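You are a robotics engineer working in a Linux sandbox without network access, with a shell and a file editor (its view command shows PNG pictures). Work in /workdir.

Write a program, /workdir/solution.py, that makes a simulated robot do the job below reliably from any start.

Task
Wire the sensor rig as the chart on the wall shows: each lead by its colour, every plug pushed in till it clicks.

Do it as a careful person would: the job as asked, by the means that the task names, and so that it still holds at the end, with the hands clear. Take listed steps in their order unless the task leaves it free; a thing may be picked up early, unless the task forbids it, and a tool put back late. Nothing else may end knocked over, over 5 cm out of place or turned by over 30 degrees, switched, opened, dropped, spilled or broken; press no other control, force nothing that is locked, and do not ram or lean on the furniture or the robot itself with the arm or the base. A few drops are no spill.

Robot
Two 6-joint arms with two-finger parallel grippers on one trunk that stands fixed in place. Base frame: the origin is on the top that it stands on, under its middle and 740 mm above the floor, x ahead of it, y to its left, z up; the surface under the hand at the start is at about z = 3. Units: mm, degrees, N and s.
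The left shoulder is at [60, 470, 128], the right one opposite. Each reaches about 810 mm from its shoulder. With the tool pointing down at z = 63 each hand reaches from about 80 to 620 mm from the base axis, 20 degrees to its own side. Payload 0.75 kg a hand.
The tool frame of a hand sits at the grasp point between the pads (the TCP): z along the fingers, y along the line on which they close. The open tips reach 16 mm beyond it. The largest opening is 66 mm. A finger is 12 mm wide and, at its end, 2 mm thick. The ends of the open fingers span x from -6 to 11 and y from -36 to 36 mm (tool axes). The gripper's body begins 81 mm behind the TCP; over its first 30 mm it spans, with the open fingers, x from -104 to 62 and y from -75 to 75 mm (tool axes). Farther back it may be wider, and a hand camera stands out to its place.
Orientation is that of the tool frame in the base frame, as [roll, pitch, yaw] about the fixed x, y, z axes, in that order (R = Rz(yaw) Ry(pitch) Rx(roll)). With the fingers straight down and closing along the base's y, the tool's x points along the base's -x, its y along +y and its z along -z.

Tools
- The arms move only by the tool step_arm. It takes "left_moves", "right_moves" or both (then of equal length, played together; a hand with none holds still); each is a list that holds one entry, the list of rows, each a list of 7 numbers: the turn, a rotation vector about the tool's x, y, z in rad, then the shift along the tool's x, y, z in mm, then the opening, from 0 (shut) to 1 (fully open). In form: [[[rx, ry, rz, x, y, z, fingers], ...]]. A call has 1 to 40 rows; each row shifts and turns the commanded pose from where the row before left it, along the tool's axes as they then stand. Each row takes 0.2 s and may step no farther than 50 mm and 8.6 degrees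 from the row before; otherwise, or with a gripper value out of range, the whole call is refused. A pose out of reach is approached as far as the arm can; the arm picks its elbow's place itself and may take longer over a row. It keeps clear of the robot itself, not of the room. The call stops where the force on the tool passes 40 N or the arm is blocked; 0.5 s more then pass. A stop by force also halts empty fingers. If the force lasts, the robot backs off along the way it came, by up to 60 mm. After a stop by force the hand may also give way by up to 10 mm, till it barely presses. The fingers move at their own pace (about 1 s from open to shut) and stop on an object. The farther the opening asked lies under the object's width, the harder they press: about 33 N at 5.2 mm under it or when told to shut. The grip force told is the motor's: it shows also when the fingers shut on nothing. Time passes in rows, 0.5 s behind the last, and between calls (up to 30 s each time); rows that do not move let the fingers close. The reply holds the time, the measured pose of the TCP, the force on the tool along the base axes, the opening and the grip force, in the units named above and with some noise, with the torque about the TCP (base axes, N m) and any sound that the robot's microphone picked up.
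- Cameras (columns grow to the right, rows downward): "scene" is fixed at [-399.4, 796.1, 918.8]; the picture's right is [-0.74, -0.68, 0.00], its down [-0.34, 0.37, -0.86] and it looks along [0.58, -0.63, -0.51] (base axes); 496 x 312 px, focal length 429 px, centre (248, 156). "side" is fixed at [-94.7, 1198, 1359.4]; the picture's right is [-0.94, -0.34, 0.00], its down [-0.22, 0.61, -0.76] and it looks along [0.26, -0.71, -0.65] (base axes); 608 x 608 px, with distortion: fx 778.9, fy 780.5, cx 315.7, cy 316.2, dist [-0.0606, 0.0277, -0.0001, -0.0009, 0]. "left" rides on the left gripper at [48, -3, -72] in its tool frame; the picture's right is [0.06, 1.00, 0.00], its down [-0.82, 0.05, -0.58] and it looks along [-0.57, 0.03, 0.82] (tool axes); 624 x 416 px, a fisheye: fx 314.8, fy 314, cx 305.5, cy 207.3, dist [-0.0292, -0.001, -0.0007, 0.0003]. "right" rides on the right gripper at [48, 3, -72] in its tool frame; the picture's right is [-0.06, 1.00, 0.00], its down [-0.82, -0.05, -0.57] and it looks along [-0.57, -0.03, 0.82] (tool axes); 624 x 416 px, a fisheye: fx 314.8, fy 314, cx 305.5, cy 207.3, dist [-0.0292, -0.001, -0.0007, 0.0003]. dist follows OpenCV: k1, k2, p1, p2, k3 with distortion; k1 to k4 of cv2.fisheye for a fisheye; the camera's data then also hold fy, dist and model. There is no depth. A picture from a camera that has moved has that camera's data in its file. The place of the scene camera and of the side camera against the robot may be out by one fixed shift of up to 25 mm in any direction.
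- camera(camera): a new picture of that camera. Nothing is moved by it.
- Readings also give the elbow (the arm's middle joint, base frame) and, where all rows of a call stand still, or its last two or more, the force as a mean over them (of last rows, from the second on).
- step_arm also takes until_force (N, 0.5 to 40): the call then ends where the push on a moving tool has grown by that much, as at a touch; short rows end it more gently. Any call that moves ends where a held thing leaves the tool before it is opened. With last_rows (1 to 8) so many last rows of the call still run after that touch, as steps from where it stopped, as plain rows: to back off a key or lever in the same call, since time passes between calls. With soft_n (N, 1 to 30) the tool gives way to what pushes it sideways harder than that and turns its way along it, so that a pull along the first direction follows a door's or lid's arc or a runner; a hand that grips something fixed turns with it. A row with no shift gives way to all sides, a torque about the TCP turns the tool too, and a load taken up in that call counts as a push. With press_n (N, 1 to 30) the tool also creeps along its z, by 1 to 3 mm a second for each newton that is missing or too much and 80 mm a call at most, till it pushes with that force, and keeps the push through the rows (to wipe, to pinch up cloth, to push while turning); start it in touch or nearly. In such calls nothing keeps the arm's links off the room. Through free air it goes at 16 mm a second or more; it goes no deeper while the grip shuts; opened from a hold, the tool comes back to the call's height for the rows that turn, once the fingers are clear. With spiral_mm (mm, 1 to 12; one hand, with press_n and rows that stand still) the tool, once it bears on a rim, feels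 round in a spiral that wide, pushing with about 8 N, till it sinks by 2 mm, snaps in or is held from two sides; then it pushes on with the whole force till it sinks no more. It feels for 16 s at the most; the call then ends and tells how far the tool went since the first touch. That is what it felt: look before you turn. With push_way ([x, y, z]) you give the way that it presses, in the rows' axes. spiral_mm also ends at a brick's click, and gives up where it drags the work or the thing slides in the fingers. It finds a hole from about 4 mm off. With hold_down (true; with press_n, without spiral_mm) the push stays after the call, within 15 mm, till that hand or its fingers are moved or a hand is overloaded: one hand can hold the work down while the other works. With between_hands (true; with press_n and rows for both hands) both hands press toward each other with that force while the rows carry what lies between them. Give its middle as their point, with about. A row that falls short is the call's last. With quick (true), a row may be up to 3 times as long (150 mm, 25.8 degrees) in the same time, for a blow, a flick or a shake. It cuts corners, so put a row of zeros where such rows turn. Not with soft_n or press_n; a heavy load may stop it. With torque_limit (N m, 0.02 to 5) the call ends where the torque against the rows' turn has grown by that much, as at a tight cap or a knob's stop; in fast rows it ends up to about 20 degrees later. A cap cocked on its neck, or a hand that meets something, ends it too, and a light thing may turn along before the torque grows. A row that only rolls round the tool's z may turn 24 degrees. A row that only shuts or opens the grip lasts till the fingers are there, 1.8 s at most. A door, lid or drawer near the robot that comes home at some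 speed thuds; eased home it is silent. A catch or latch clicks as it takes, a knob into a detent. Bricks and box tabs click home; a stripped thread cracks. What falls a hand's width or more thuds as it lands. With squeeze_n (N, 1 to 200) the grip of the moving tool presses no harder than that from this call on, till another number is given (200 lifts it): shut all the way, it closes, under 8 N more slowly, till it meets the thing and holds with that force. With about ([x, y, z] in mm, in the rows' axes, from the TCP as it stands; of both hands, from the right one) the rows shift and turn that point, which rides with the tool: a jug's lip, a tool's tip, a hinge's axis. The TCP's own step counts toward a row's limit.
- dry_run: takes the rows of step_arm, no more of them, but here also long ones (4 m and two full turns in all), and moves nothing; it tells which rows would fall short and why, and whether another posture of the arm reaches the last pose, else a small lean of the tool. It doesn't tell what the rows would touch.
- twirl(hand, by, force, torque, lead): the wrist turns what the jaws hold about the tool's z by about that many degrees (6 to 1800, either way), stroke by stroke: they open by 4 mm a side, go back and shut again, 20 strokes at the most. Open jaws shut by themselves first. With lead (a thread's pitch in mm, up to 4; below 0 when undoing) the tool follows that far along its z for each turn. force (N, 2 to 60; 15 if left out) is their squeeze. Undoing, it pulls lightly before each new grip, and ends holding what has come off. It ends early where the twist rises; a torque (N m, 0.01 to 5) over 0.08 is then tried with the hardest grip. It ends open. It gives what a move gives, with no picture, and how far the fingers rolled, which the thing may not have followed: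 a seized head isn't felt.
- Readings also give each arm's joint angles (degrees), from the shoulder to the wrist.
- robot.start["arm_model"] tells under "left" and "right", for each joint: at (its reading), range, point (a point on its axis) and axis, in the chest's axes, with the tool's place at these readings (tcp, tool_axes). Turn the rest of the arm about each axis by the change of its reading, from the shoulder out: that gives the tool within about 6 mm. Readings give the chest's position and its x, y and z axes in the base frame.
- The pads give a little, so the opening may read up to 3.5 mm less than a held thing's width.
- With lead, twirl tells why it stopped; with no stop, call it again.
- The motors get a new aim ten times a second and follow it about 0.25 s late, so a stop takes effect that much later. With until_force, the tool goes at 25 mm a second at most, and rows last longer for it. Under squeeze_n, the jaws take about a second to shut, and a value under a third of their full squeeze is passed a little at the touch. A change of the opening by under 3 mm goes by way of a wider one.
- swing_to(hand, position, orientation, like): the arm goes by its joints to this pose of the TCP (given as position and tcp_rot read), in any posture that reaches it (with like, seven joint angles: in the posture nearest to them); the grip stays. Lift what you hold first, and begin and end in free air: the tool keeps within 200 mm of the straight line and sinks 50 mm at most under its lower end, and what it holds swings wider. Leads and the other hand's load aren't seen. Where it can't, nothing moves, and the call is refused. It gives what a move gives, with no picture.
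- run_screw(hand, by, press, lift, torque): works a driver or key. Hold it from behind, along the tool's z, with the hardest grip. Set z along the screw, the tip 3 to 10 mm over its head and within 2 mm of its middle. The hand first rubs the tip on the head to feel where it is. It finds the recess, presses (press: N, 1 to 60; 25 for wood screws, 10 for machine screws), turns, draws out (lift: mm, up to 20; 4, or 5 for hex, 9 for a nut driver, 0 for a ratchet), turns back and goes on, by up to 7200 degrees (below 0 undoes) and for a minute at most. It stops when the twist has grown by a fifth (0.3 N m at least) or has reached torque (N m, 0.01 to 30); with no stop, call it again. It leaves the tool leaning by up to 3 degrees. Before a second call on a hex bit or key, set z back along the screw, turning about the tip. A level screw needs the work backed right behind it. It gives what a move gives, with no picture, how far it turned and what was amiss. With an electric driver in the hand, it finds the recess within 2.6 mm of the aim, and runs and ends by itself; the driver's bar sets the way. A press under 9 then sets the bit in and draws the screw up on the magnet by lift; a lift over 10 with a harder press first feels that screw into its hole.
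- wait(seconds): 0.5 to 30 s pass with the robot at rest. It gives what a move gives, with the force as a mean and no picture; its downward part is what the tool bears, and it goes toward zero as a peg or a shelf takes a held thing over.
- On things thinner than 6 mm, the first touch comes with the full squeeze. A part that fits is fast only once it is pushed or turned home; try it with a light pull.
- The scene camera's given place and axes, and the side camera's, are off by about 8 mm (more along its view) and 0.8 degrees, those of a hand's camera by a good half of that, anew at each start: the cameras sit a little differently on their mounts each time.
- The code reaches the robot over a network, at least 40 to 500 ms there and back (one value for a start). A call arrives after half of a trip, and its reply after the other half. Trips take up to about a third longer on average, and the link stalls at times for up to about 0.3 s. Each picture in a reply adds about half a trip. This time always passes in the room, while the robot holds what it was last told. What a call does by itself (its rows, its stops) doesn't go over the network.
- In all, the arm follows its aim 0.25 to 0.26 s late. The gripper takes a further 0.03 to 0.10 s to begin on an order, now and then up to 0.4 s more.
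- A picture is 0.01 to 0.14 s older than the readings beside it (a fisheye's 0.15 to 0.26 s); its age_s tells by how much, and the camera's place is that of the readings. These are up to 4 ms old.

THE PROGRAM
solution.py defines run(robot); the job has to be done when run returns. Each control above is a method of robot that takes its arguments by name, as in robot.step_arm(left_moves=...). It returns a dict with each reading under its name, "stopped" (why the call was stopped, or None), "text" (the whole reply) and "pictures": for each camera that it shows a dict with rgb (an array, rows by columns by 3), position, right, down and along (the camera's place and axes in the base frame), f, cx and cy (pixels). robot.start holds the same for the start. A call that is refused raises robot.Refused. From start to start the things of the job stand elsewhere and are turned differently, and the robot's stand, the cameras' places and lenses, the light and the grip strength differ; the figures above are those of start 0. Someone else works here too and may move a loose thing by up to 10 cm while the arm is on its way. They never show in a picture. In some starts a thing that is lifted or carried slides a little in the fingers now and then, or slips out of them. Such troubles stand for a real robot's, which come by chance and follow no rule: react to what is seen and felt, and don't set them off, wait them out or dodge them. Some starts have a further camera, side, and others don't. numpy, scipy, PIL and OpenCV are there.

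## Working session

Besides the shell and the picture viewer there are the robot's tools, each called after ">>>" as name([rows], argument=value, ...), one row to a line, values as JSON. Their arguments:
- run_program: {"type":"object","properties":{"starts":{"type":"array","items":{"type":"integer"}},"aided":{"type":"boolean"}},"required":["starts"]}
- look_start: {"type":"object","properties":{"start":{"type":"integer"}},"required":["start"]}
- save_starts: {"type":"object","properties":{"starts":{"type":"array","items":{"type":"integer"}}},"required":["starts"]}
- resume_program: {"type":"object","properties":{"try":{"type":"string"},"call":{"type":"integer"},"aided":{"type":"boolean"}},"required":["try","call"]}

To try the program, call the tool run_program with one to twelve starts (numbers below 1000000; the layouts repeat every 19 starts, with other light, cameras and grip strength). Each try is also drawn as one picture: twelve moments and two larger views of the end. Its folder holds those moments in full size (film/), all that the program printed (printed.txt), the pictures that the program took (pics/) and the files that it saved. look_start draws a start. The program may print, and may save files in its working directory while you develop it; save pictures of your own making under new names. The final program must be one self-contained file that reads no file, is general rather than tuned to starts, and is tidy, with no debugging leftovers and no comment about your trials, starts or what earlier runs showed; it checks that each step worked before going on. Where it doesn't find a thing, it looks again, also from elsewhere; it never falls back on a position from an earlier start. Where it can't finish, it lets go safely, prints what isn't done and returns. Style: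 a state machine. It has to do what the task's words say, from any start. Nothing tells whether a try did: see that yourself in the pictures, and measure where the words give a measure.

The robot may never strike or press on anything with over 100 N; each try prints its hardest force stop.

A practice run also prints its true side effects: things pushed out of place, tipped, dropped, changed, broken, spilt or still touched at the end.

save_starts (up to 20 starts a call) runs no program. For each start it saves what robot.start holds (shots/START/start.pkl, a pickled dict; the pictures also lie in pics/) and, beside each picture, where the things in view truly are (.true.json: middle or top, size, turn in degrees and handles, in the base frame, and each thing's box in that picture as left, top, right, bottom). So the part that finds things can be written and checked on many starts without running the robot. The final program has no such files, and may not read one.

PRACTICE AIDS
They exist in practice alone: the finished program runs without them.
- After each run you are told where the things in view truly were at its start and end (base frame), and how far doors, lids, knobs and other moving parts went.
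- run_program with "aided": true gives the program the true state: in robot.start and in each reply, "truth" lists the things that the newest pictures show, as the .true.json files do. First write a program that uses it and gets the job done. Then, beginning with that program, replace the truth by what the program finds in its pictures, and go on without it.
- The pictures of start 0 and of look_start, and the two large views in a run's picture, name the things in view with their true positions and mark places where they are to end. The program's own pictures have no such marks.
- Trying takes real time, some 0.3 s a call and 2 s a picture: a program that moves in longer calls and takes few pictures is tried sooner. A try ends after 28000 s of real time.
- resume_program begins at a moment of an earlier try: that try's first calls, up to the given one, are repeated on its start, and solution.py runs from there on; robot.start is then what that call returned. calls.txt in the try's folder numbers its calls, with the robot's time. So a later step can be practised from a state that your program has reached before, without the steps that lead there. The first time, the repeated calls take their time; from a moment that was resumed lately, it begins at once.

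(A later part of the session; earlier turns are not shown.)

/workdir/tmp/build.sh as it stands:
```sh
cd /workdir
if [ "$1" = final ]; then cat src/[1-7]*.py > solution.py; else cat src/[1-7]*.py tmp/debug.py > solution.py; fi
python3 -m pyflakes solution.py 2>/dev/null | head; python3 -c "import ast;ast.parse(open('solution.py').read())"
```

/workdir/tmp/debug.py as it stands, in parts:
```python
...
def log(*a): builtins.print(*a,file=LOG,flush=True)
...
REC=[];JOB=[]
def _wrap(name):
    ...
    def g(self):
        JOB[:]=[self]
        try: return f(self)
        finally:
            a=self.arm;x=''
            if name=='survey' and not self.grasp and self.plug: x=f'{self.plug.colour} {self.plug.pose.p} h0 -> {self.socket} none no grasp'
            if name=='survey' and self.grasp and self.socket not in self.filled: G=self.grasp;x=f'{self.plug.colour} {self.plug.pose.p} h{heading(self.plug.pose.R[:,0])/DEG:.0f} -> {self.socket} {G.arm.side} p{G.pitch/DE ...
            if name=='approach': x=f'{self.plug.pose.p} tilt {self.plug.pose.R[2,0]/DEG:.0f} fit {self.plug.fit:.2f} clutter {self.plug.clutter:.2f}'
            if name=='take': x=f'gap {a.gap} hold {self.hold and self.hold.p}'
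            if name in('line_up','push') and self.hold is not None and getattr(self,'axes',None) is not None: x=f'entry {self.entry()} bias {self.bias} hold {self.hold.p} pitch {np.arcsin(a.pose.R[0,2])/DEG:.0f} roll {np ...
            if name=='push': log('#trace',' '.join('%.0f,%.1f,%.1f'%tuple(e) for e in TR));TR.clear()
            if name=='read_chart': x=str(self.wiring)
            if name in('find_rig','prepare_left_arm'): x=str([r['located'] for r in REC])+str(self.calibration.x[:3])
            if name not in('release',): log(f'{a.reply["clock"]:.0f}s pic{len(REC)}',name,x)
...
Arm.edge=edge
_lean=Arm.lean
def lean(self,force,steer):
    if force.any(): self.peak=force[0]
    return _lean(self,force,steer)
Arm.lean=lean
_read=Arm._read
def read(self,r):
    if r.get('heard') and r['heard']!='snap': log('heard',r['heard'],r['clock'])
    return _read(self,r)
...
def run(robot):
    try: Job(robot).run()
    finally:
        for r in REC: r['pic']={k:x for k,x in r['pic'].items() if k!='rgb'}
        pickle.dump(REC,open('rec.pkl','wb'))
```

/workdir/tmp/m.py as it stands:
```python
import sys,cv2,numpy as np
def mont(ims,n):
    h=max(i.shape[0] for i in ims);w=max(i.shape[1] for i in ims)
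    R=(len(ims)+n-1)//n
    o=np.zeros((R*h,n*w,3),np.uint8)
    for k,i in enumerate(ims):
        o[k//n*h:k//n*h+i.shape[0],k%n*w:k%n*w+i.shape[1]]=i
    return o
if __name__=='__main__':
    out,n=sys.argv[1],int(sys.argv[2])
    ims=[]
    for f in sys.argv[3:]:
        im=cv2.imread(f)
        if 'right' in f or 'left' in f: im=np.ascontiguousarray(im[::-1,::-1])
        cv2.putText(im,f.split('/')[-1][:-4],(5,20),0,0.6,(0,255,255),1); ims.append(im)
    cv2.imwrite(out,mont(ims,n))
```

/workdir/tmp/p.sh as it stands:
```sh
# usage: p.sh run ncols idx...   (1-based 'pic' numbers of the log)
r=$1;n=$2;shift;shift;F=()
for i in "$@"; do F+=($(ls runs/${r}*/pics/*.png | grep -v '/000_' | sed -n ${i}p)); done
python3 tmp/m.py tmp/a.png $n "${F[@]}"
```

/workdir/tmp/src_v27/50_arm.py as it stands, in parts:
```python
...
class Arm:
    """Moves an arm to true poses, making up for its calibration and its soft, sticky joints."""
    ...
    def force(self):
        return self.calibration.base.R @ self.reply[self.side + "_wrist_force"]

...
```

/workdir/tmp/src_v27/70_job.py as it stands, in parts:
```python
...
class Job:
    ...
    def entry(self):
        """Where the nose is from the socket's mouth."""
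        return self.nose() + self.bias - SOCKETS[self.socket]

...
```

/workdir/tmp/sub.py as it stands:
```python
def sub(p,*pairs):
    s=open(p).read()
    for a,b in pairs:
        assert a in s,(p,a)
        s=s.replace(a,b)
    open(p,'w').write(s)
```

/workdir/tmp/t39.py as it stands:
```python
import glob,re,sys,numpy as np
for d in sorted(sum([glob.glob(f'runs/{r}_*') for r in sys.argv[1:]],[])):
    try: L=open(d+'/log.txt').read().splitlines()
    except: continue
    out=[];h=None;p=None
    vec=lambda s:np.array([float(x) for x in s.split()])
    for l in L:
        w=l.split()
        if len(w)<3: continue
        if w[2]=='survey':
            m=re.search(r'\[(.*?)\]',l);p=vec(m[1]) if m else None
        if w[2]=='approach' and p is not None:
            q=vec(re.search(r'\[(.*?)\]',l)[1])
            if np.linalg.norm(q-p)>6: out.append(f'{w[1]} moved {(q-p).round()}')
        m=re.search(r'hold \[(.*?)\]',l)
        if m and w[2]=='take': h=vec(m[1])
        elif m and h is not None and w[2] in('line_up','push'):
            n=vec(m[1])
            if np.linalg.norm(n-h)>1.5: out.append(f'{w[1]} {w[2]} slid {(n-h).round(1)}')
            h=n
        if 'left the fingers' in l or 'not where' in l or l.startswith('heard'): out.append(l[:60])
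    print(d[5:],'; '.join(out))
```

>>> run_program(starts=[950,5701,19002,38003,76004,95005,190007,285009,380011,570012,760014,950017])

```text
start 950: the simulator could not run this start; take another

start 5701: the program ran to its end; ended at 737 s after 431 calls; force stops 0; side effects: none; picture: runs/027_start5701/film.png
truly, at the start (base frame, mm): yellow lead middle [214.0, -182.0, 6.0]; yellow plug middle [303.0, -99.0, 11.0], turned -62.0 degrees; yellow plug middle [343.0, -172.0, 11.0], turned -62.0 degrees; blue lead middle [221.0, -10.0, 6.0]; blue plug middle [340.0, 33.0, 11.0], turned -89.0 degrees; blue plug middle [341.0, -50.0, 11.0], turned -89.0 degrees; orange lead middle [291.0, -385.0, 6.0]; orange plug middle [415.0, -358.0, 11.0], turned -97.0 degrees; orange plug middle [404.0, -441.0, 11.0], turned -97.0 degrees; green lead middle [167.0, -285.0, 6.0]; green plug middle [272.0, -213.0, 11.0], turned -75.0 degrees; green plug middle [293.0, -294.0, 11.0], turned -75.0 degrees; black loupe middle [210.0, 410.0, 20.0], turned -90.0 degrees; red caddy middle [400.0, 290.0, 15.0], turned -90.0 degrees; orange oilstone middle [200.0, 338.0, 13.0], turned 0.0 degrees; marking blue tin middle [210.0, 255.0, 16.0], turned -90.0 degrees
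truly, at the end (base frame, mm): yellow lead middle [355.0, -64.0, 33.0]; yellow plug middle [461.0, 40.0, 53.0], turned -89.0 degrees; yellow plug middle [461.0, -178.0, 54.0], turned -90.0 degrees; blue lead middle [345.0, -85.0, 29.0]; blue plug middle [461.0, -50.0, 53.0], turned -90.0 degrees; blue plug middle [461.0, -132.0, 52.0], turned -90.0 degrees; orange lead middle [345.0, -317.0, 29.0]; orange plug middle [461.0, -268.0, 53.0], turned -88.0 degrees; orange plug middle [460.0, -351.0, 53.0], turned -88.0 degrees; green lead middle [354.0, -329.0, 36.0]; green plug middle [462.0, -222.0, 53.0], turned -90.0 degrees; green plug middle [461.0, -440.0, 54.0], turned -91.0 degrees; black loupe middle [210.0, 410.0, 20.0], turned -90.0 degrees; orange oilstone middle [200.0, 338.0, 13.0], turned 0.0 degrees; red caddy middle [400.0, 290.0, 15.0], turned -90.0 degrees; marking blue tin middle [210.0, 255.0, 16.0], turned -90.0 degrees
take: the fingers closed to 0.0 mm, which is not a plug's width
The rig is wired as the chart shows.

start 19002: the simulator could not run this start; take another

start 38003: the program ran to its end; ended at 697 s after 397 calls; force stops 0; side effects: none; picture: runs/027_start38003/film.png
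truly, at the start (base frame, mm): yellow lead middle [260.0, -75.0, 6.0]; yellow plug middle [385.0, -97.0, 11.0], turned -119.0 degrees; yellow plug middle [344.0, -170.0, 11.0], turned -119.0 degrees; blue lead middle [251.0, 29.0, 6.0]; blue plug middle [376.0, 46.0, 11.0], turned -101.0 degrees; blue plug middle [360.0, -36.0, 11.0], turned -101.0 degrees; orange lead middle [175.0, -320.0, 6.0]; orange plug middle [299.0, -299.0, 11.0], turned -99.0 degrees; orange plug middle [286.0, -381.0, 11.0], turned -99.0 degrees; green lead middle [298.0, -327.0, 8.0]; green plug middle [402.0, -269.0, 11.0], turned -71.0 degrees; green plug middle [428.0, -349.0, 11.0], turned -71.0 degrees; black loupe middle [210.0, 410.0, 20.0], turned -90.0 degrees; red caddy middle [400.0, 290.0, 15.0], turned -90.0 degrees; orange oilstone middle [200.0, 338.0, 13.0], turned 0.0 degrees; marking blue tin middle [210.0, 255.0, 16.0], turned -90.0 degrees
truly, at the end (base frame, mm): yellow lead middle [355.0, -70.0, 31.0]; yellow plug middle [461.0, 40.0, 53.0], turned -90.0 degrees; yellow plug middle [461.0, -177.0, 52.0], turned -90.0 degrees; blue lead middle [345.0, -87.0, 28.0]; blue plug middle [461.0, -50.0, 52.0], turned -91.0 degrees; blue plug middle [461.0, -133.0, 52.0], turned -89.0 degrees; orange lead middle [345.0, -307.0, 33.0]; orange plug middle [461.0, -267.0, 54.0], turned -90.0 degrees; orange plug middle [461.0, -350.0, 54.0], turned -90.0 degrees; green lead middle [397.0, -306.0, 84.0]; green plug middle [461.0, -223.0, 53.0], turned -89.0 degrees; green plug middle [460.0, -439.0, 53.0], turned -91.0 degrees; black loupe middle [210.0, 410.0, 20.0], turned -90.0 degrees; orange oilstone middle [200.0, 338.0, 13.0], turned 0.0 degrees; red caddy middle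 [400.0, 290.0, 15.0], turned -90.0 degrees; marking blue tin middle [210.0, 255.0, 16.0], turned -90.0 degrees
The rig is wired as the chart shows.

start 76004: the simulator could not run this start; take another

start 95005: the program ran to its end; ended at 654 s after 392 calls; force stops 0; side effects: none; picture: runs/027_start95005/film.png
truly, at the start (base frame, mm): yellow lead middle [185.0, -82.0, 6.0]; yellow plug middle [311.0, -82.0, 11.0], turned -109.0 degrees; yellow plug middle [284.0, -161.0, 11.0], turned -109.0 degrees; blue lead middle [315.0, -58.0, 6.0]; blue plug middle [398.0, -29.0, 11.0], turned -60.0 degrees; blue plug middle [440.0, -101.0, 11.0], turned -60.0 degrees; orange lead middle [145.0, -293.0, 6.0]; orange plug middle [271.0, -277.0, 11.0], turned -105.0 degrees; orange plug middle [252.0, -362.0, 11.0], turned -99.0 degrees; green lead middle [233.0, -307.0, 6.0]; green plug middle [355.0, -272.0, 11.0], turned -93.0 degrees; green plug middle [350.0, -356.0, 11.0], turned -94.0 degrees; black loupe middle [210.0, 410.0, 20.0], turned -90.0 degrees; red caddy middle [400.0, 290.0, 15.0], turned -90.0 degrees; orange oilstone middle [200.0, 338.0, 13.0], turned 0.0 degrees; marking blue tin middle [210.0, 255.0, 16.0], turned -90.0 degrees
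truly, at the end (base frame, mm): yellow lead middle [356.0, -72.0, 30.0]; yellow plug middle [461.0, 40.0, 54.0], turned -88.0 degrees; yellow plug middle [462.0, -177.0, 53.0], turned -90.0 degrees; blue lead middle [376.0, -35.0, 31.0]; blue plug middle [461.0, -50.0, 52.0], turned -90.0 degrees; blue plug middle [462.0, -132.0, 53.0], turned -90.0 degrees; orange lead middle [345.0, -307.0, 32.0]; orange plug middle [461.0, -267.0, 54.0], turned -90.0 degrees; orange plug middle [460.0, -350.0, 54.0], turned -90.0 degrees; green lead middle [356.0, -333.0, 30.0]; green plug middle [461.0, -222.0, 53.0], turned -90.0 degrees; green plug middle [461.0, -440.0, 54.0], turned -90.0 degrees; black loupe middle [210.0, 410.0, 20.0], turned -90.0 degrees; red caddy middle [400.0, 290.0, 15.0], turned -90.0 degrees; small oiler middle [210.0, 180.0, 59.0], turned -90.0 degrees
The rig is wired as the chart shows.

start 190007: the program ran to its end; ended at 784 s after 429 calls; force stops 0; side effects: none; picture: runs/027_start190007/film.png
truly, at the start (base frame, mm): yellow lead middle [182.0, -163.0, 6.0]; yellow plug middle [297.0, -111.0, 11.0], turned -85.0 degrees; yellow plug middle [304.0, -194.0, 11.0], turned -85.0 degrees; blue lead middle [242.0, 29.0, 6.0]; blue plug middle [368.0, 43.0, 11.0], turned -103.0 degrees; blue plug middle [349.0, -39.0, 11.0], turned -103.0 degrees; orange lead middle [274.0, -342.0, 8.0]; orange plug middle [397.0, -375.0, 11.0], turned -122.0 degrees; orange plug middle [350.0, -443.0, 11.0], turned -125.0 degrees; green lead middle [302.0, -265.0, 6.0]; green plug middle [392.0, -176.0, 11.0], turned -65.0 degrees; green plug middle [428.0, -252.0, 11.0], turned -65.0 degrees; black loupe middle [210.0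, 410.0, 20.0], turned -90.0 degrees; red caddy middle [400.0, 290.0, 15.0], turned -90.0 degrees; orange oilstone middle [200.0, 338.0, 13.0], turned 0.0 degrees; marking blue tin middle [210.0, 255.0, 16.0], turned -90.0 degrees
truly, at the end (base frame, mm): yellow lead middle [355.0, -69.0, 33.0]; yellow plug middle [461.0, 40.0, 53.0], turned -90.0 degrees; yellow plug middle [461.0, -177.0, 54.0], turned -91.0 degrees; blue lead middle [346.0, -87.0, 30.0]; blue plug middle [461.0, -50.0, 53.0], turned -89.0 degrees; blue plug middle [461.0, -132.0, 53.0], turned -90.0 degrees; orange lead middle [344.0, -310.0, 31.0]; orange plug middle [461.0, -268.0, 53.0], turned -89.0 degrees; orange plug middle [460.0, -350.0, 53.0], turned -90.0 degrees; green lead middle [354.0, -331.0, 34.0]; green plug middle [461.0, -223.0, 54.0], turned -89.0 degrees; green plug middle [461.0, -440.0, 54.0], turned -91.0 degrees; black loupe middle [210.0, 410.0, 20.0], turned -90.0 degrees; orange oilstone middle [200.0, 338.0, 13.0], turned 0.0 degrees; red caddy middle [400.0, 290.0, 15.0], turned -90.0 degrees; marking blue tin middle [210.0, 255.0, 16.0], turned -90.0 degrees
The rig is wired as the chart shows.

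start 285009: the program ran to its end; ended at 734 s after 443 calls; force stops 0; side effects: none; picture: runs/027_start285009/film.png
truly, at the start (base frame, mm): yellow lead middle [173.0, -261.0, 6.0]; yellow plug middle [285.0, -202.0, 11.0], turned -82.0 degrees; yellow plug middle [297.0, -285.0, 11.0], turned -82.0 degrees; blue lead middle [240.0, 22.0, 6.0]; blue plug middle [360.0, 61.0, 11.0], turned -91.0 degrees; blue plug middle [359.0, -23.0, 11.0], turned -91.0 degrees; orange lead middle [280.0, -384.0, 6.0]; orange plug middle [406.0, -371.0, 11.0], turned -103.0 degrees; orange plug middle [386.0, -453.0, 11.0], turned -103.0 degrees; green lead middle [297.0, -243.0, 11.0]; green plug middle [416.0, -213.0, 11.0], turned -94.0 degrees; green plug middle [411.0, -298.0, 11.0], turned -93.0 degrees; small oiler middle [210.0, 180.0, 59.0], turned -90.0 degrees; marking blue tin middle [210.0, 255.0, 16.0], turned -90.0 degrees; red caddy middle [400.0, 290.0, 15.0], turned -90.0 degrees; orange oilstone middle [200.0, 338.0, 13.0], turned 0.0 degrees
truly, at the end (base frame, mm): yellow lead middle [354.0, -69.0, 36.0]; yellow plug middle [461.0, 40.0, 54.0], turned -89.0 degrees; yellow plug middle [461.0, -178.0, 54.0], turned -90.0 degrees; blue lead middle [345.0, -94.0, 30.0]; blue plug middle [461.0, -50.0, 54.0], turned -88.0 degrees; blue plug middle [461.0, -133.0, 53.0], turned -89.0 degrees; orange lead middle [345.0, -306.0, 31.0]; orange plug middle [462.0, -267.0, 53.0], turned -90.0 degrees; orange plug middle [461.0, -350.0, 54.0], turned -91.0 degrees; green lead middle [355.0, -329.0, 33.0]; green plug middle [461.0, -223.0, 54.0], turned -90.0 degrees; green plug middle [461.0, -440.0, 53.0], turned -91.0 degrees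; black loupe middle [210.0, 410.0, 20.0], turned -90.0 degrees; orange oilstone middle [200.0, 338.0, 13.0], turned 0.0 degrees; red caddy middle [400.0, 290.0, 15.0], turned -90.0 degrees; marking blue tin middle [210.0, 255.0, 16.0], turned -90.0 degrees
The rig is wired as the chart shows.

start 380011: the simulator could not run this start; take another

start 570012: the program ran to its end; ended at 661 s after 402 calls; force stops 0; side effects: none; picture: runs/027_start570012/film.png
truly, at the start (base frame, mm): yellow lead middle [152.0, -265.0, 6.0]; yellow plug middle [260.0, -188.0, 11.0], turned -74.0 degrees; yellow plug middle [275.0, -278.0, 11.0], turned -73.0 degrees; blue lead middle [235.0, 63.0, 6.0]; blue plug middle [358.0, 34.0, 11.0], turned -123.0 degrees; blue plug middle [313.0, -37.0, 11.0], turned -123.0 degrees; orange lead middle [283.0, -301.0, 6.0]; orange plug middle [407.0, -273.0, 11.0], turned -97.0 degrees; orange plug middle [397.0, -356.0, 11.0], turned -97.0 degrees; green lead middle [308.0, -161.0, 11.0]; green plug middle [431.0, -148.0, 11.0], turned -102.0 degrees; green plug middle [414.0, -230.0, 11.0], turned -102.0 degrees; small oiler middle [210.0, 180.0, 59.0], turned -90.0 degrees; marking blue tin middle [210.0, 255.0, 16.0], turned -90.0 degrees; red caddy middle [400.0, 290.0, 15.0], turned -90.0 degrees; orange oilstone middle [200.0, 338.0, 13.0], turned 0.0 degrees
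truly, at the end (base frame, mm): yellow lead middle [354.0, -68.0, 34.0]; yellow plug middle [461.0, 40.0, 53.0], turned -90.0 degrees; yellow plug middle [461.0, -178.0, 53.0], turned -89.0 degrees; blue lead middle [345.0, -93.0, 29.0]; blue plug middle [461.0, -50.0, 54.0], turned -89.0 degrees; blue plug middle [461.0, -133.0, 53.0], turned -89.0 degrees; orange lead middle [346.0, -304.0, 31.0]; orange plug middle [461.0, -268.0, 54.0], turned -89.0 degrees; orange plug middle [461.0, -350.0, 54.0], turned -91.0 degrees; green lead middle [353.0, -332.0, 38.0]; green plug middle [461.0, -223.0, 53.0], turned -89.0 degrees; green plug middle [461.0, -440.0, 54.0], turned -90.0 degrees; black loupe middle [210.0, 410.0, 20.0], turned -90.0 degrees; orange oilstone middle [200.0, 338.0, 13.0], turned 0.0 degrees; red caddy middle [400.0, 290.0, 15.0], turned -90.0 degrees; marking blue tin middle [210.0, 255.0, 16.0], turned -90.0 degrees
The rig is wired as the chart shows.

start 760014: the program ran to its end; ended at 609 s after 423 calls; force stops 0; side effects: none; picture: runs/027_start760014/film.png
truly, at the start (base frame, mm): yellow lead middle [176.0, -152.0, 6.0]; yellow plug middle [300.0, -127.0, 11.0], turned -98.0 degrees; yellow plug middle [288.0, -210.0, 11.0], turned -98.0 degrees; blue lead middle [296.0, 9.0, 6.0]; blue plug middle [418.0, 42.0, 11.0], turned -94.0 degrees; blue plug middle [412.0, -41.0, 11.0], turned -94.0 degrees; orange lead middle [141.0, -276.0, 5.0]; orange plug middle [267.0, -277.0, 11.0], turned -110.0 degrees; orange plug middle [238.0, -356.0, 11.0], turned -110.0 degrees; green lead middle [303.0, -305.0, 11.0]; green plug middle [416.0, -250.0, 11.0], turned -83.0 degrees; green plug middle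 [426.0, -334.0, 11.0], turned -83.0 degrees; small oiler middle [210.0, 180.0, 59.0], turned -90.0 degrees; marking blue tin middle [210.0, 255.0, 16.0], turned -90.0 degrees; red caddy middle [400.0, 290.0, 15.0], turned -90.0 degrees; orange oilstone middle [200.0, 338.0, 13.0], turned 0.0 degrees
truly, at the end (base frame, mm): yellow lead middle [354.0, -72.0, 36.0]; yellow plug middle [461.0, 40.0, 54.0], turned -89.0 degrees; yellow plug middle [461.0, -178.0, 54.0], turned -89.0 degrees; blue lead middle [345.0, -90.0, 30.0]; blue plug middle [460.0, -50.0, 53.0], turned -89.0 degrees; blue plug middle [460.0, -133.0, 53.0], turned -90.0 degrees; orange lead middle [344.0, -309.0, 32.0]; orange plug middle [461.0, -268.0, 54.0], turned -90.0 degrees; orange plug middle [461.0, -350.0, 53.0], turned -90.0 degrees; green lead middle [356.0, -331.0, 31.0]; green plug middle [460.0, -222.0, 54.0], turned -89.0 degrees; green plug middle [461.0, -440.0, 54.0], turned -90.0 degrees; black loupe middle [210.0, 410.0, 20.0], turned -90.0 degrees; orange oilstone middle [200.0, 338.0, 13.0], turned 0.0 degrees; red caddy middle [400.0, 290.0, 15.0], turned -90.0 degrees; marking blue tin middle [210.0, 255.0, 16.0], turned -90.0 degrees
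The rig is wired as the chart shows.

start 950017: the program ran to its end; ended at 712 s after 504 calls; force stops 0; side effects: none; picture: runs/027_start950017/film.png
truly, at the start (base frame, mm): yellow lead middle [283.0, -77.0, 7.0]; yellow plug middle [412.0, -93.0, 11.0], turned -121.0 degrees; yellow plug middle [370.0, -163.0, 11.0], turned -119.0 degrees; blue lead middle [200.0, 21.0, 5.0]; blue plug middle [320.0, 61.0, 11.0], turned -91.0 degrees; blue plug middle [319.0, -23.0, 11.0], turned -91.0 degrees; orange lead middle [340.0, -364.0, 6.0]; orange plug middle [467.0, -375.0, 11.0], turned -114.0 degrees; orange plug middle [432.0, -451.0, 11.0], turned -114.0 degrees; green lead middle [326.0, -196.0, 6.0]; green plug middle [448.0, -228.0, 11.0], turned -124.0 degrees; green plug middle [401.0, -298.0, 11.0], turned -124.0 degrees; black loupe middle [260.0, 410.0, 20.0], turned -90.0 degrees; red caddy middle [450.0, 290.0, 15.0], turned -90.0 degrees; orange oilstone middle [250.0, 338.0, 13.0], turned 0.0 degrees; marking blue tin middle [260.0, 255.0, 16.0], turned -90.0 degrees
truly, at the end (base frame, mm): yellow lead middle [405.0, -76.0, 31.0]; yellow plug middle [511.0, 39.0, 53.0], turned -87.0 degrees; yellow plug middle [510.0, -178.0, 53.0], turned -90.0 degrees; blue lead middle [395.0, -96.0, 31.0]; blue plug middle [510.0, -50.0, 54.0], turned -88.0 degrees; blue plug middle [511.0, -133.0, 54.0], turned -89.0 degrees; orange lead middle [395.0, -311.0, 31.0]; orange plug middle [511.0, -268.0, 53.0], turned -90.0 degrees; orange plug middle [511.0, -350.0, 54.0], turned -90.0 degrees; green lead middle [404.0, -332.0, 34.0]; green plug middle [510.0, -223.0, 54.0], turned -88.0 degrees; green plug middle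 [511.0, -440.0, 54.0], turned -91.0 degrees; black loupe middle [260.0, 410.0, 20.0], turned -90.0 degrees; orange oilstone middle [250.0, 338.0, 13.0], turned 0.0 degrees; marking blue tin middle [260.0, 255.0, 16.0], turned -90.0 degrees; small oiler middle [260.0, 180.0, 59.0], turned -90.0 degrees
push: no click with the nose 8 mm in
push: no click with the nose 7 mm in
push: no click with the nose -2 mm in
The rig is wired as the chart shows.
```

```bash
cd /workdir && ls -d runs/027* && python3 tmp/s.py 027 | awk '/^==/{p=($2 ~ /5701|950017|38003|285009/)} p'; python3 tmp/t39.py 027; grep -h "#trace" -A1 runs/027_start950017/log.txt | grep -v '^--' | cut -c1-260; grep -c press_home runs/027*/log.txt
```

```text
runs/027_start190007
runs/027_start19002
runs/027_start285009
runs/027_start380011
runs/027_start38003
runs/027_start570012
runs/027_start5701
runs/027_start760014
runs/027_start76004
runs/027_start950
runs/027_start950017
runs/027_start95005
== runs/027_start285009
 find_rig pic5 read_chart pic6 prepare_left_arm <# g<y y<g>
pic14 g(-60,-98) h-3>7 r c0.0 f0.94 g14.0 P[11. 0. 3.9]F28 <# g<o o<g y<g y<o>
pic22 b(-113,178) h-1>2 r c0.0 f0.94 g13.8 P[9.8 -0.4 1.9]F20 <# g<o o<g y<g y<o>
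pic30 b(-112,263) h36>1 r c0.0 f0.94 g13.4 P[10.1 -0.9 2.1]F20 <# o<g y<g y<o>
pic38 g(-58,-17) h38>4 r p27 r0 b0 c0.8 f0.93 g13.0 P[10.4 -0.3 3.1]F28 <# o<y>
pic46 y(-178,-64) h-12>0 r c1.0 f0.94 g13.8 P[10.4 -1.2 1.5]F16 <# o<y>
pic54 y(-179,-57) h-81>3 r c0.0 f0.94 g13.0 P[10.1 -0.4 1.6]F20
pic59 o(-66,-174) h-13>5 r c0.0 f0.94 g13.6 P[8.2 -0.2 1.5]F18
pic65 o(-87,-257) h-26>6 r c0.0 f0.94 g13.0 P[10. 0. 3.1]F26
pic69 survey 1:1.1 0:0.6 2:0.3 4:0.3 3:0.4 4:-0.0 3:0.9 5:-1.3 7:-0.4 6:0.1 2:0.7 1:1.7 0:0.5 inspect press_home
pic75 survey 1:1.7 0:0.6 2:0.4 4:-0.2 3:-0.2 4:-0.1 3:0.7 5:0.1 7:-0.3 6:0.2 2:0.7 1:2.2 0:0.6 inspect <The rig is wired as the chart shows.>
== runs/027_start38003
 find_rig pic5 read_chart pic6 prepare_left_arm <# b<y o<g>
pic14 y(-129,27) h-29>3 r c0.0 f0.96 g14.1 P[8.6 -0.2 0.9]F18 <# o<g>
pic22 b(-112,164) h-11>2 r c0.0 f0.94 g13.9 P[8.9 -0.3 1.7]F18 <# o<g y<b>
pic30 b(-96,248) h26>1 r c0.0 f0.94 g13.1 P[9. 0.3 0.5]F18 <# o<g>
pic38 g(-71,-67) h19>4 r p27 r0 b0 c0.8 f0.96 g14.0 P[9.6 -0.1 1.3]F18 <# o<g>
pic46 g(-43,-150) h5>7 r c0.7 f0.94 g13.3 P[10.3 -0.5 2.6]F20
pic54 y(-85,105) h-16>0 r c0.9 f0.96 g13.3 P[10.2 -0.6 0.6]F18
pic59 o(-172,-100) h-9>5 r c0.0 f0.83 <# back 12 gap 26 err [ 1.8 -2.5 -0.4]> g13.6 P[9.7 -0.1 3.9]F20
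pic64 o(-188,-196) h-58>6 r c0.0 f0.96 g13.1 P[11.1 -0.7 3.]F23
pic68 survey 1:0.3 0:0.7 2:-0.0 4:0.1 3:-0.6 4:-0.1 3:None 5:0.1 7:-0.4 6:0.7 5:-0.1 7:-0.2 6:1.2 2:-1.6 4:0.5 3:0.2 5:1.3 inspect <The rig is wired as the chart shows.>
== runs/027_start5701
 find_rig pic5 read_chart pic6 prepare_left_arm
pic14 b(-131,150) h1>2 r c0.0 f0.94 g13.8 P[9. 0.1 1.2]F20 <# y<b y<g>
pic22 b(-132,237) h34>1 r c0.0 f0.94 g13.0 P[9.9 -0.7 0.9]F18 <# y<g>
pic30 o(-58,-159) h-7>5 r c0.0 f0.94 g14.1 P[9.2 -0.2 2.8]F20 <# g<o y<g>
pic38 o(-69,-246) h-17>6 r c0.0 f0.86 g13.0 P[10.4 -0.1 3.2]F23
pic46 y(-170,104) h28>0 r c1.0 f0.95 g14.1 P[9.4 -1.1 1.6]F16
pic54 y(-127,12) h-36>3 r c0.0 f0.96 g13.2 P[10.1 -0.9 3.1]F20
pic59 g(-201,-12) h14>4 r c0.0 f0.94 g13.8 P[9.8 -0.4 2.]F20
pic64 g(-179,-94) h15>7 r c0.0 f0.72 <# back 0 gap 22 err [-6.4  3.2 -2.1]> g0.0 <take: the fingers closed to 0.0 mm, which is not a plug's width> recover let_go
pic67 g(-184,-149) h-66>7 r c0.0 f0.77 g12.8 L[-175.7, 73.1, 25.4] lay_down let_go
pic71 g(-152,-232) h-54>7 r c0.0 f0.94 g12.9 P[9.9 -0.2 4.2]F23
pic75 survey 1:0.6 0:0.3 2:-0.4 4:0.6 3:-0.3 4:0.4 3:0.3 5:0.0 7:0.5 6:-1.0 inspect <The rig is wired as the chart shows.>
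== runs/027_start950017
 find_rig pic5 read_chart pic8 prepare_left_arm
pic16 o(-56,-177) h-24>5 r c0.0 f0.94 g13.6 P[9.6 -1.2 3.7]F20 <# g<o>
pic24 o(-92,-256) h-30>6 r c0.0 f0.94 g12.9 P[10.8 -0.3 3.3]F28
pic32 g(-122,-101) h-34>7 r c0.0 f0.94 g13.8 P[10.1 0.3 3.9]F23
pic40 g(-71,-27) h12>4 r c0.0 f0.94 g13.2 P[10.2 -0.6 2.5]F23
pic48 y(-152,34) h-29>3 r c0.0 f0.96 g14.1 P[9.4 -0.6 2.7]F20
pic56 y(-100,125) h19>0 r p37 r0 b0 c2.3 f0.93 g13.3 <push: no click with the nose 8 mm in> P[-52. 2.1 13.7]F20 <push: no click with the nose 7 mm in> P[-50.3 3. 7.3]F20 <push: no click with the nose -2 mm in> P[-42.9 -8.6 24.6]F8 L[-49.2, -1.6, 30.5] L[-49.2, -1.6, 30.5] lay_down let_go
pic70 y(-98,187) h31>0 r p37 r0 b0 c2.3 f0.94 g12.9 P[10.5 -2.2 2.3]F20
pic76 b(-204,179) h-1>2 r c0.0 f0.94 g13.7 P[9. -0.6 2.7]F20
pic81 b(-200,263) h68>1 r c0.0 f0.93 g13.0 P[9.7 -0.5 2.4]F20
pic85 survey 1:1.1 0:0.3 2:0.7 4:-0.1 3:-0.7 4:-0.2 3:-1.5 5:-0.1 7:0.4 6:0.3 inspect <The rig is wired as the chart shows.>
027_start190007 pic51 line_up slid [ 1.2  0.  -1.4]
027_start19002 pic19 line_up slid [-0.9 -0.2  1.2]
027_start285009 
027_start380011 
027_start38003 
027_start570012 
027_start5701 
027_start760014 
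027_start76004 
027_start950 
027_start950017 pic61 push slid [2.3 0.6 3.3]; pic63 push slid [ 3.4 -0.4  7.2]; pic66 line_up slid [-7.3  1.   3.4]
027_start95005 
#trace -29,-0.7,-1.6 -25,0.5,-1.4 -18,-0.1,-0.8 -15,-0.6,-0.1 -11,0.2,-0.1 -9,0.6,-1.2 -4,0.7,0.5 -3,0.9,-0.2 -0,0.1,-0.4 2,0.2,-0.6
99s pic20 push entry [ 9.6 -1.2  3.7] bias [-0.  -0.5  0.1] hold [-14.2  -0.2  20.5] pitch 32 roll 0 F 20
#trace -29,-0.6,-2.2 -24,0.2,-1.7 -18,1.0,0.2 -15,0.6,-0.2 -11,0.7,0.3 -8,-0.2,-0.0 -5,0.5,0.5 -3,-0.5,0.0 -0,1.0,-0.5 2,0.5,-0.2
162s pic28 push entry [10.8 -0.3  3.3] bias [ 0.1  0.2 -0.1] hold [-11.2  -0.4  22.2] pitch 32 roll 0 F 28
#trace -29,-0.8,-1.2 -25,-0.7,-2.0 -19,-0.8,-0.7 -15,-0.8,-0.1 -11,-0.2,0.2 -8,0.4,-0.1 -5,0.7,-0.6 -3,1.1,0.3 -2,0.2,0.3 -0,-0.1,-0.7 2,0.2,-0.8
223s pic36 push entry [10.1  0.3  3.9] bias [0.1 0.1 0. ] hold [-10.6  -0.3  21. ] pitch 33 roll 0 F 23
#trace -30,-0.6,-2.6 -25,0.0,-2.0 -19,-0.2,-0.1 -16,-0.0,-1.2 -12,0.4,-0.1 -8,0.5,0.3 -4,-0.1,-0.3 -3,0.7,0.3 1,0.0,-0.2 2,-0.1,-0.6
283s pic44 push entry [10.2 -0.6  2.5] bias [ 0.  -0.4 -0.3] hold [-12.7  -0.1  22.5] pitch 31 roll 0 F 23
#trace -29,-0.8,-2.8 -25,-0.9,-2.3 -19,0.5,-0.8 -15,0.4,-1.0 -10,1.0,-0.7 -9,0.6,0.3 -5,-0.3,-0.1 -3,0.9,0.1 -0,0.5,0.5 1,0.4,0.0
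344s pic52 push entry [ 9.4 -0.6  2.7] bias [ 0.1 -0.2 -0.2] hold [-11.2  -0.2  20.9] pitch 33 roll 0 F 20
#trace -29,-2.1,-2.5 -26,1.1,-2.0 -20,0.6,-0.3 -14,-0.1,-0.2 -12,-0.1,-0.3 -8,-0.2,-0.2 -5,0.4,1.4 -3,0.4,0.2 -0,0.5,-0.7 2,0.5,-1.2
415s pic61 push entry [-52.    2.1  13.7] bias [ 0.2  0.2 -0.3] hold [-9.7  0.7 26.6] pitch 36 roll 21 F 20
#trace -29,0.4,-2.2 -24,-0.4,-1.9 -19,0.9,-1.1 -16,-0.3,-1.1 -10,-0.8,0.7 -9,1.0,0.1 -5,-0.1,0.2 -4,2.0,0.7 -2,0.3,-0.8 -1,0.4,-0.4 0,0.7,-0.4
449s pic63 push entry [-50.3   3.    7.3] bias [ 0.1  0.1 -0.3] hold [-6.1  0.2 33.5] pitch 48 roll 14 F 20
#trace -29,0.1,-2.1 -24,-0.3,-1.6 -18,-0.2,-1.0 -16,-0.6,-1.9 -11,0.7,-0.5 -8,-0.3,-0.3 -5,0.1,1.1 -3,0.3,0.6 -2,1.1,-0.8 -2,2.5,-2.1
476s pic65 push entry [-42.9  -8.6  24.6] bias [ 0.1 -0.3 -0.4] hold [-6.3  0.4 33.4] pitch 63 roll 0 F 8
#trace -28,-2.2,-2.6 -25,0.4,-1.8 -30,-1.6,-2.8 -25,-0.3,-2.0 -19,0.5,0.0 -15,1.0,-0.1 -11,-0.0,-0.8 -8,1.0,0.4 -5,1.5,0.4 -3,-0.0,-0.0 -1,-0.1,-0.1 1,0.1,-0.8
567s pic74 push entry [10.5 -2.2  2.3] bias [0.1 0.2 0.1] hold [-11.3  -0.1  22.8] pitch 37 roll 21 F 20
#trace -30,-0.2,-2.8 -25,-0.0,-2.0 -19,-0.3,-0.5 -14,-0.0,-0.2 -11,-0.4,0.2 -8,0.7,-0.4 -5,-0.2,-0.0 -3,-0.2,-0.4 -0,0.5,-0.5 1,0.5,-0.3
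631s pic80 push entry [ 9.  -0.6  2.7] bias [ 0.  -0.2  0. ] hold [-10.8  -0.   19.3] pitch 34 roll 0 F 20
#trace -29,-0.9,-1.6 -24,-0.6,-1.8 -19,-0.3,-2.0 -16,-0.5,-0.9 -10,-0.1,0.7 -7,0.1,0.6 -5,0.2,0.6 -3,0.7,0.0 -0,0.3,-0.3 1,0.3,-0.6
693s pic85 push entry [ 9.7 -0.5  2.4] bias [ 0.2 -0.1  0. ] hold [-10.1  -0.   22. ] pitch 32 roll 0 F 20
runs/027_start190007/log.txt:0
runs/027_start19002/log.txt:0
runs/027_start285009/log.txt:1
runs/027_start380011/log.txt:0
runs/027_start38003/log.txt:0
runs/027_start570012/log.txt:0
runs/027_start5701/log.txt:0
runs/027_start760014/log.txt:0
runs/027_start76004/log.txt:0
runs/027_start950/log.txt:0
runs/027_start950017/log.txt:0
runs/027_start95005/log.txt:0
```

```bash
cd /workdir && for s in 950 19002 76004 380011; do echo "== $s"; ls runs/027_start$s | tr '\n' ' '; ls runs/027_start$s/pics | wc -l; tail -n 3 runs/027_start$s/log.txt | cut -c1-170; tail -n 2 runs/027_start$s/calls.txt 2>/dev/null; cat runs/027_start$s/printed.txt 2>/dev/null | tail -n 5; done; ls -la --time-style=full-iso runs/027_*/log.txt | awk '{print $7,$9}' | sort; df -h /workdir | tail -1; free -m
```

```text
== 950
log.txt pics printed.txt solution.py 98
314s pic42 line_up entry [-3.  -0.   0.1] bias [ 0.   0.1 -0.1] hold [-11.3  -0.2  19.8] pitch 31 roll 0 F 20
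#trace -28,1.5,-2.5 -25,1.0,-2.5 -20,0.1,-0.3 -16,0.4,0.5 -11,0.1,0.2 -8,0.3,0.6 -6,-0.9,-0.6 -3,-0.0,0.1 -0,0.2,0.8 1,0.2,0.6
330s pic42 push entry [9.1 0.  1.5] bias [ 0.   0.1 -0.1] hold [-11.3  -0.2  19.8] pitch 32 roll 0 F 20
== 19002
log.txt pics printed.txt solution.py 110
305s pic47 survey blue [-83.  188.   10.1] h13 -> 1 right p32 r0 b0 c0.0
311s pic49 approach [-84.  187.5  11.2] tilt -1 fit 0.93 clutter 0.00
322s pic50 take gap 13.1 hold [-12.8  -0.1  20.7]
== 76004
log.txt pics printed.txt solution.py 100
295s pic42 line_up entry [-2.8  0.1  0.3] bias [ 0.  -0.2 -0. ] hold [-10.6  -0.2  19.9] pitch 33 roll 0 F 18
#trace -29,0.0,-2.5 -25,1.0,-2.4 -19,-0.8,0.2 -15,0.4,0.4 -11,0.1,-0.0 -9,-0.4,-0.6 -5,-0.4,0.4 -3,0.1,0.3 -1,-0.1,0.1 0,0.0,-0.1
309s pic42 push entry [ 8.9 -0.4  0.5] bias [ 0.  -0.2 -0. ] hold [-10.6  -0.2  19.9] pitch 33 roll 0 F 18
== 380011
log.txt pics printed.txt solution.py 88
263s pic34 push entry [ 9.4 -0.6  1.9] bias [ 0.1  0.  -0.4] hold [-10.9  -0.1  20.9] pitch 34 roll 0 F 20
# y<b
281s pic38 survey blue [-91.  204.1  10.6] h16 -> 1 right p32 r0 b0 c0.0
00:26:17.627099870 runs/027_start76004/log.txt
00:26:18.879099916 runs/027_start950/log.txt
00:26:59.431101398 runs/027_start19002/log.txt
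00:26:59.783101411 runs/027_start380011/log.txt
00:41:55.511134149 runs/027_start760014/log.txt
00:42:00.483134331 runs/027_start95005/log.txt
00:42:18.039134973 runs/027_start570012/log.txt
00:43:25.428497879 runs/027_start950017/log.txt
00:43:29.535137586 runs/027_start38003/log.txt
00:43:34.319137761 runs/027_start285009/log.txt
00:43:41.551138025 runs/027_start5701/log.txt
00:44:30.695139821 runs/027_start190007/log.txt
/dev/vda        252G  3.7G   78G   5% /
               total        used        free      shared  buff/cache   available
Mem:            3984         365        3541          13         306        3619
Swap:              0           0           0
```

```bash
cd /workdir && bash tmp/p.sh 027_start950017 3 59 60 61 62 63 64 && cp tmp/a.png tmp/a1.png && bash tmp/p.sh 027_start38003 3 70 71 74
```

```text
(no output)
```

View /workdir/tmp/a1.png

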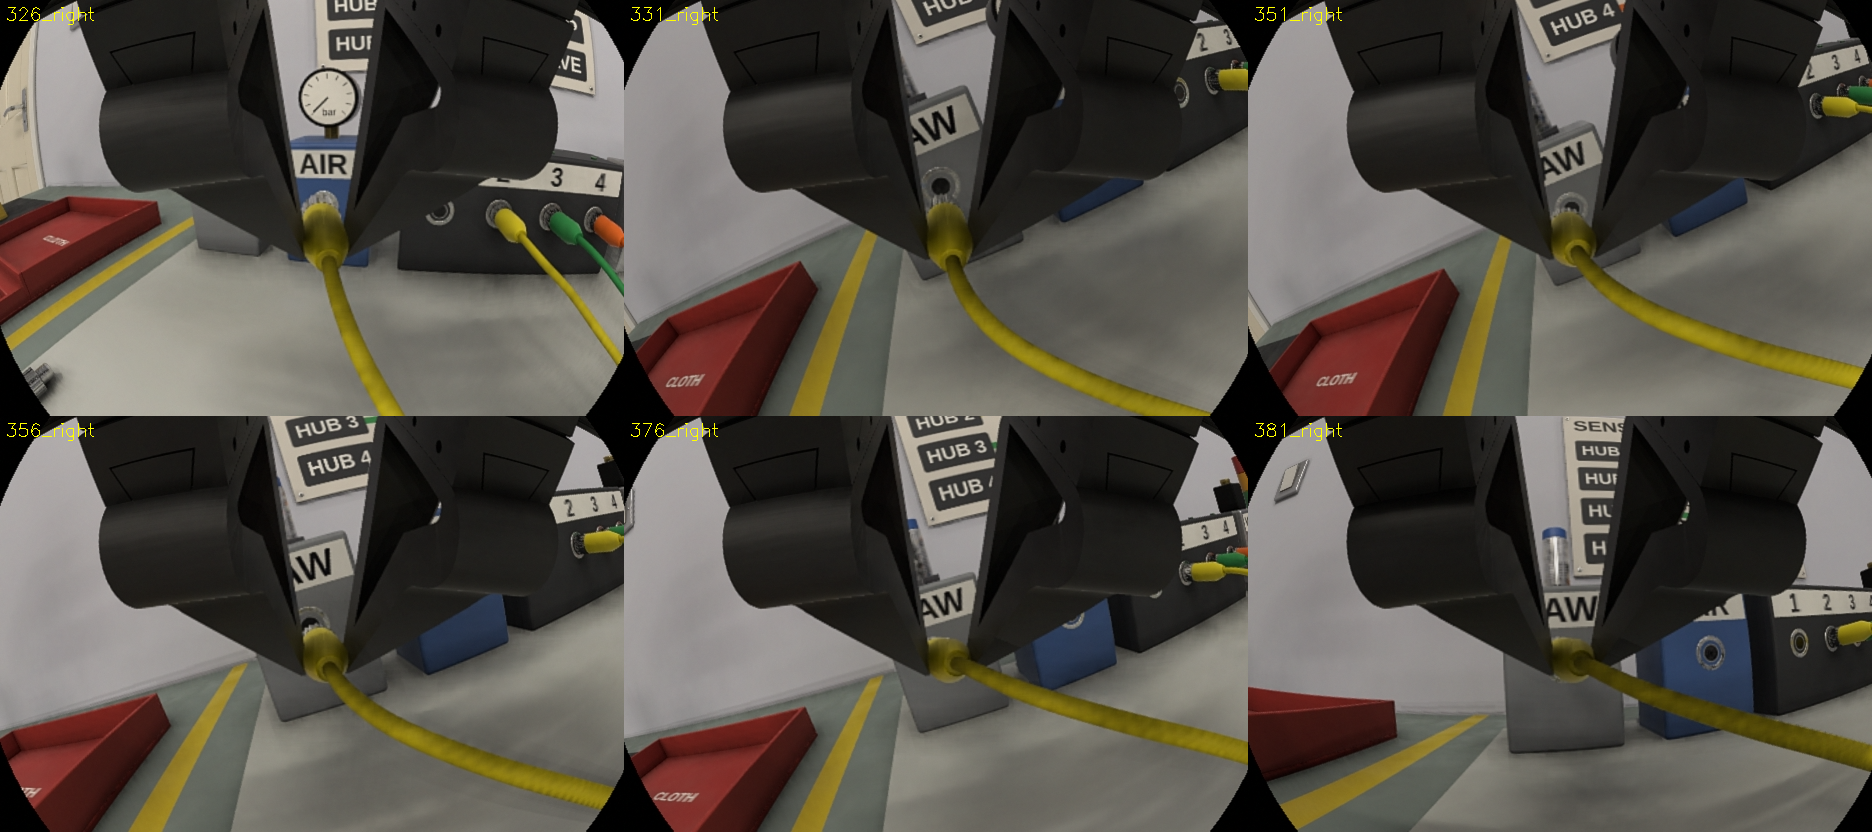

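View /workdir/tmp/a.png

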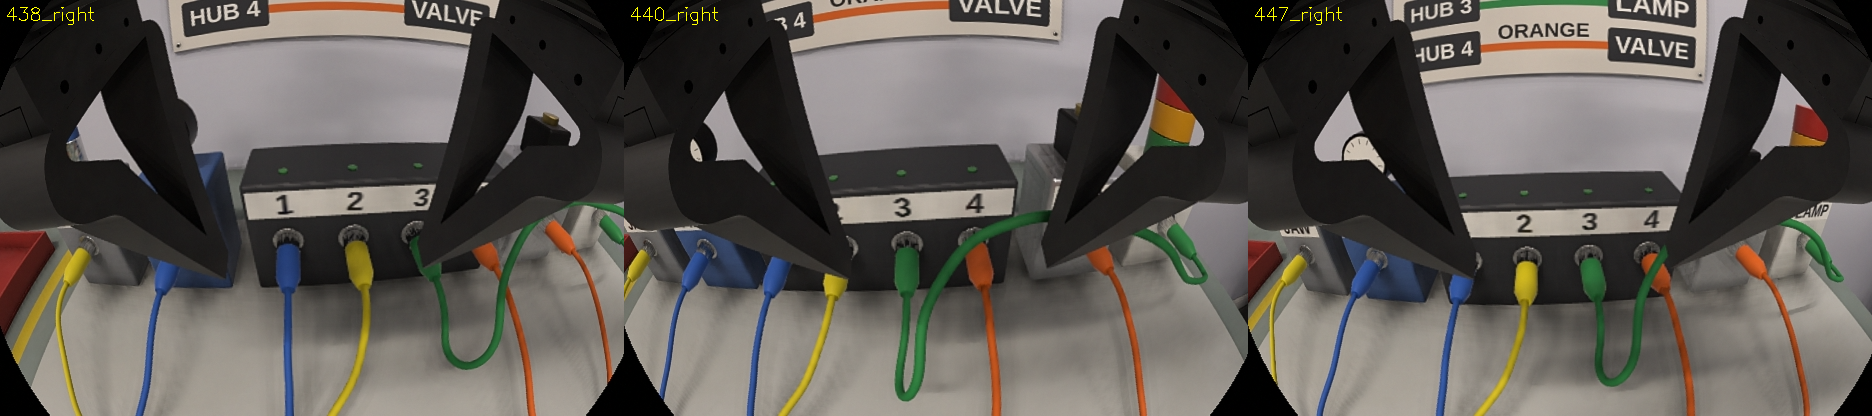

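```bash
cd /workdir && python3 - <<'E'
exec(open('tmp/sub.py').read())
sub('tmp/debug.py',
("""    return _lean(self,force,steer)
""","""    _lean(self,force,steer);j=JOB[0]
    if j.hold is not None and force.any(): LT.append('%.0f:%.1f,%.1f,%.1f|%.0f,%.0f,%.0f'%(force[0],*j.entry(),*self.force))
"""),
("_lean=Arm.lean\n","_lean=Arm.lean;LT=[]\n"),
("for e in TR));TR.clear()","for e in TR));TR.clear();log('#trace lean',*LT,'grip',a.reply[a.side+'_grip_force']);LT.clear()"),
("        for r in REC: r['pic']","        import resource;log('#trace rss',resource.getrusage(resource.RUSAGE_SELF).ru_maxrss//1024,'cpu',round(time.process_time()))\n        for r in REC: r['pic']"))
E
bash tmp/build.sh
```

```text
(no output)
```

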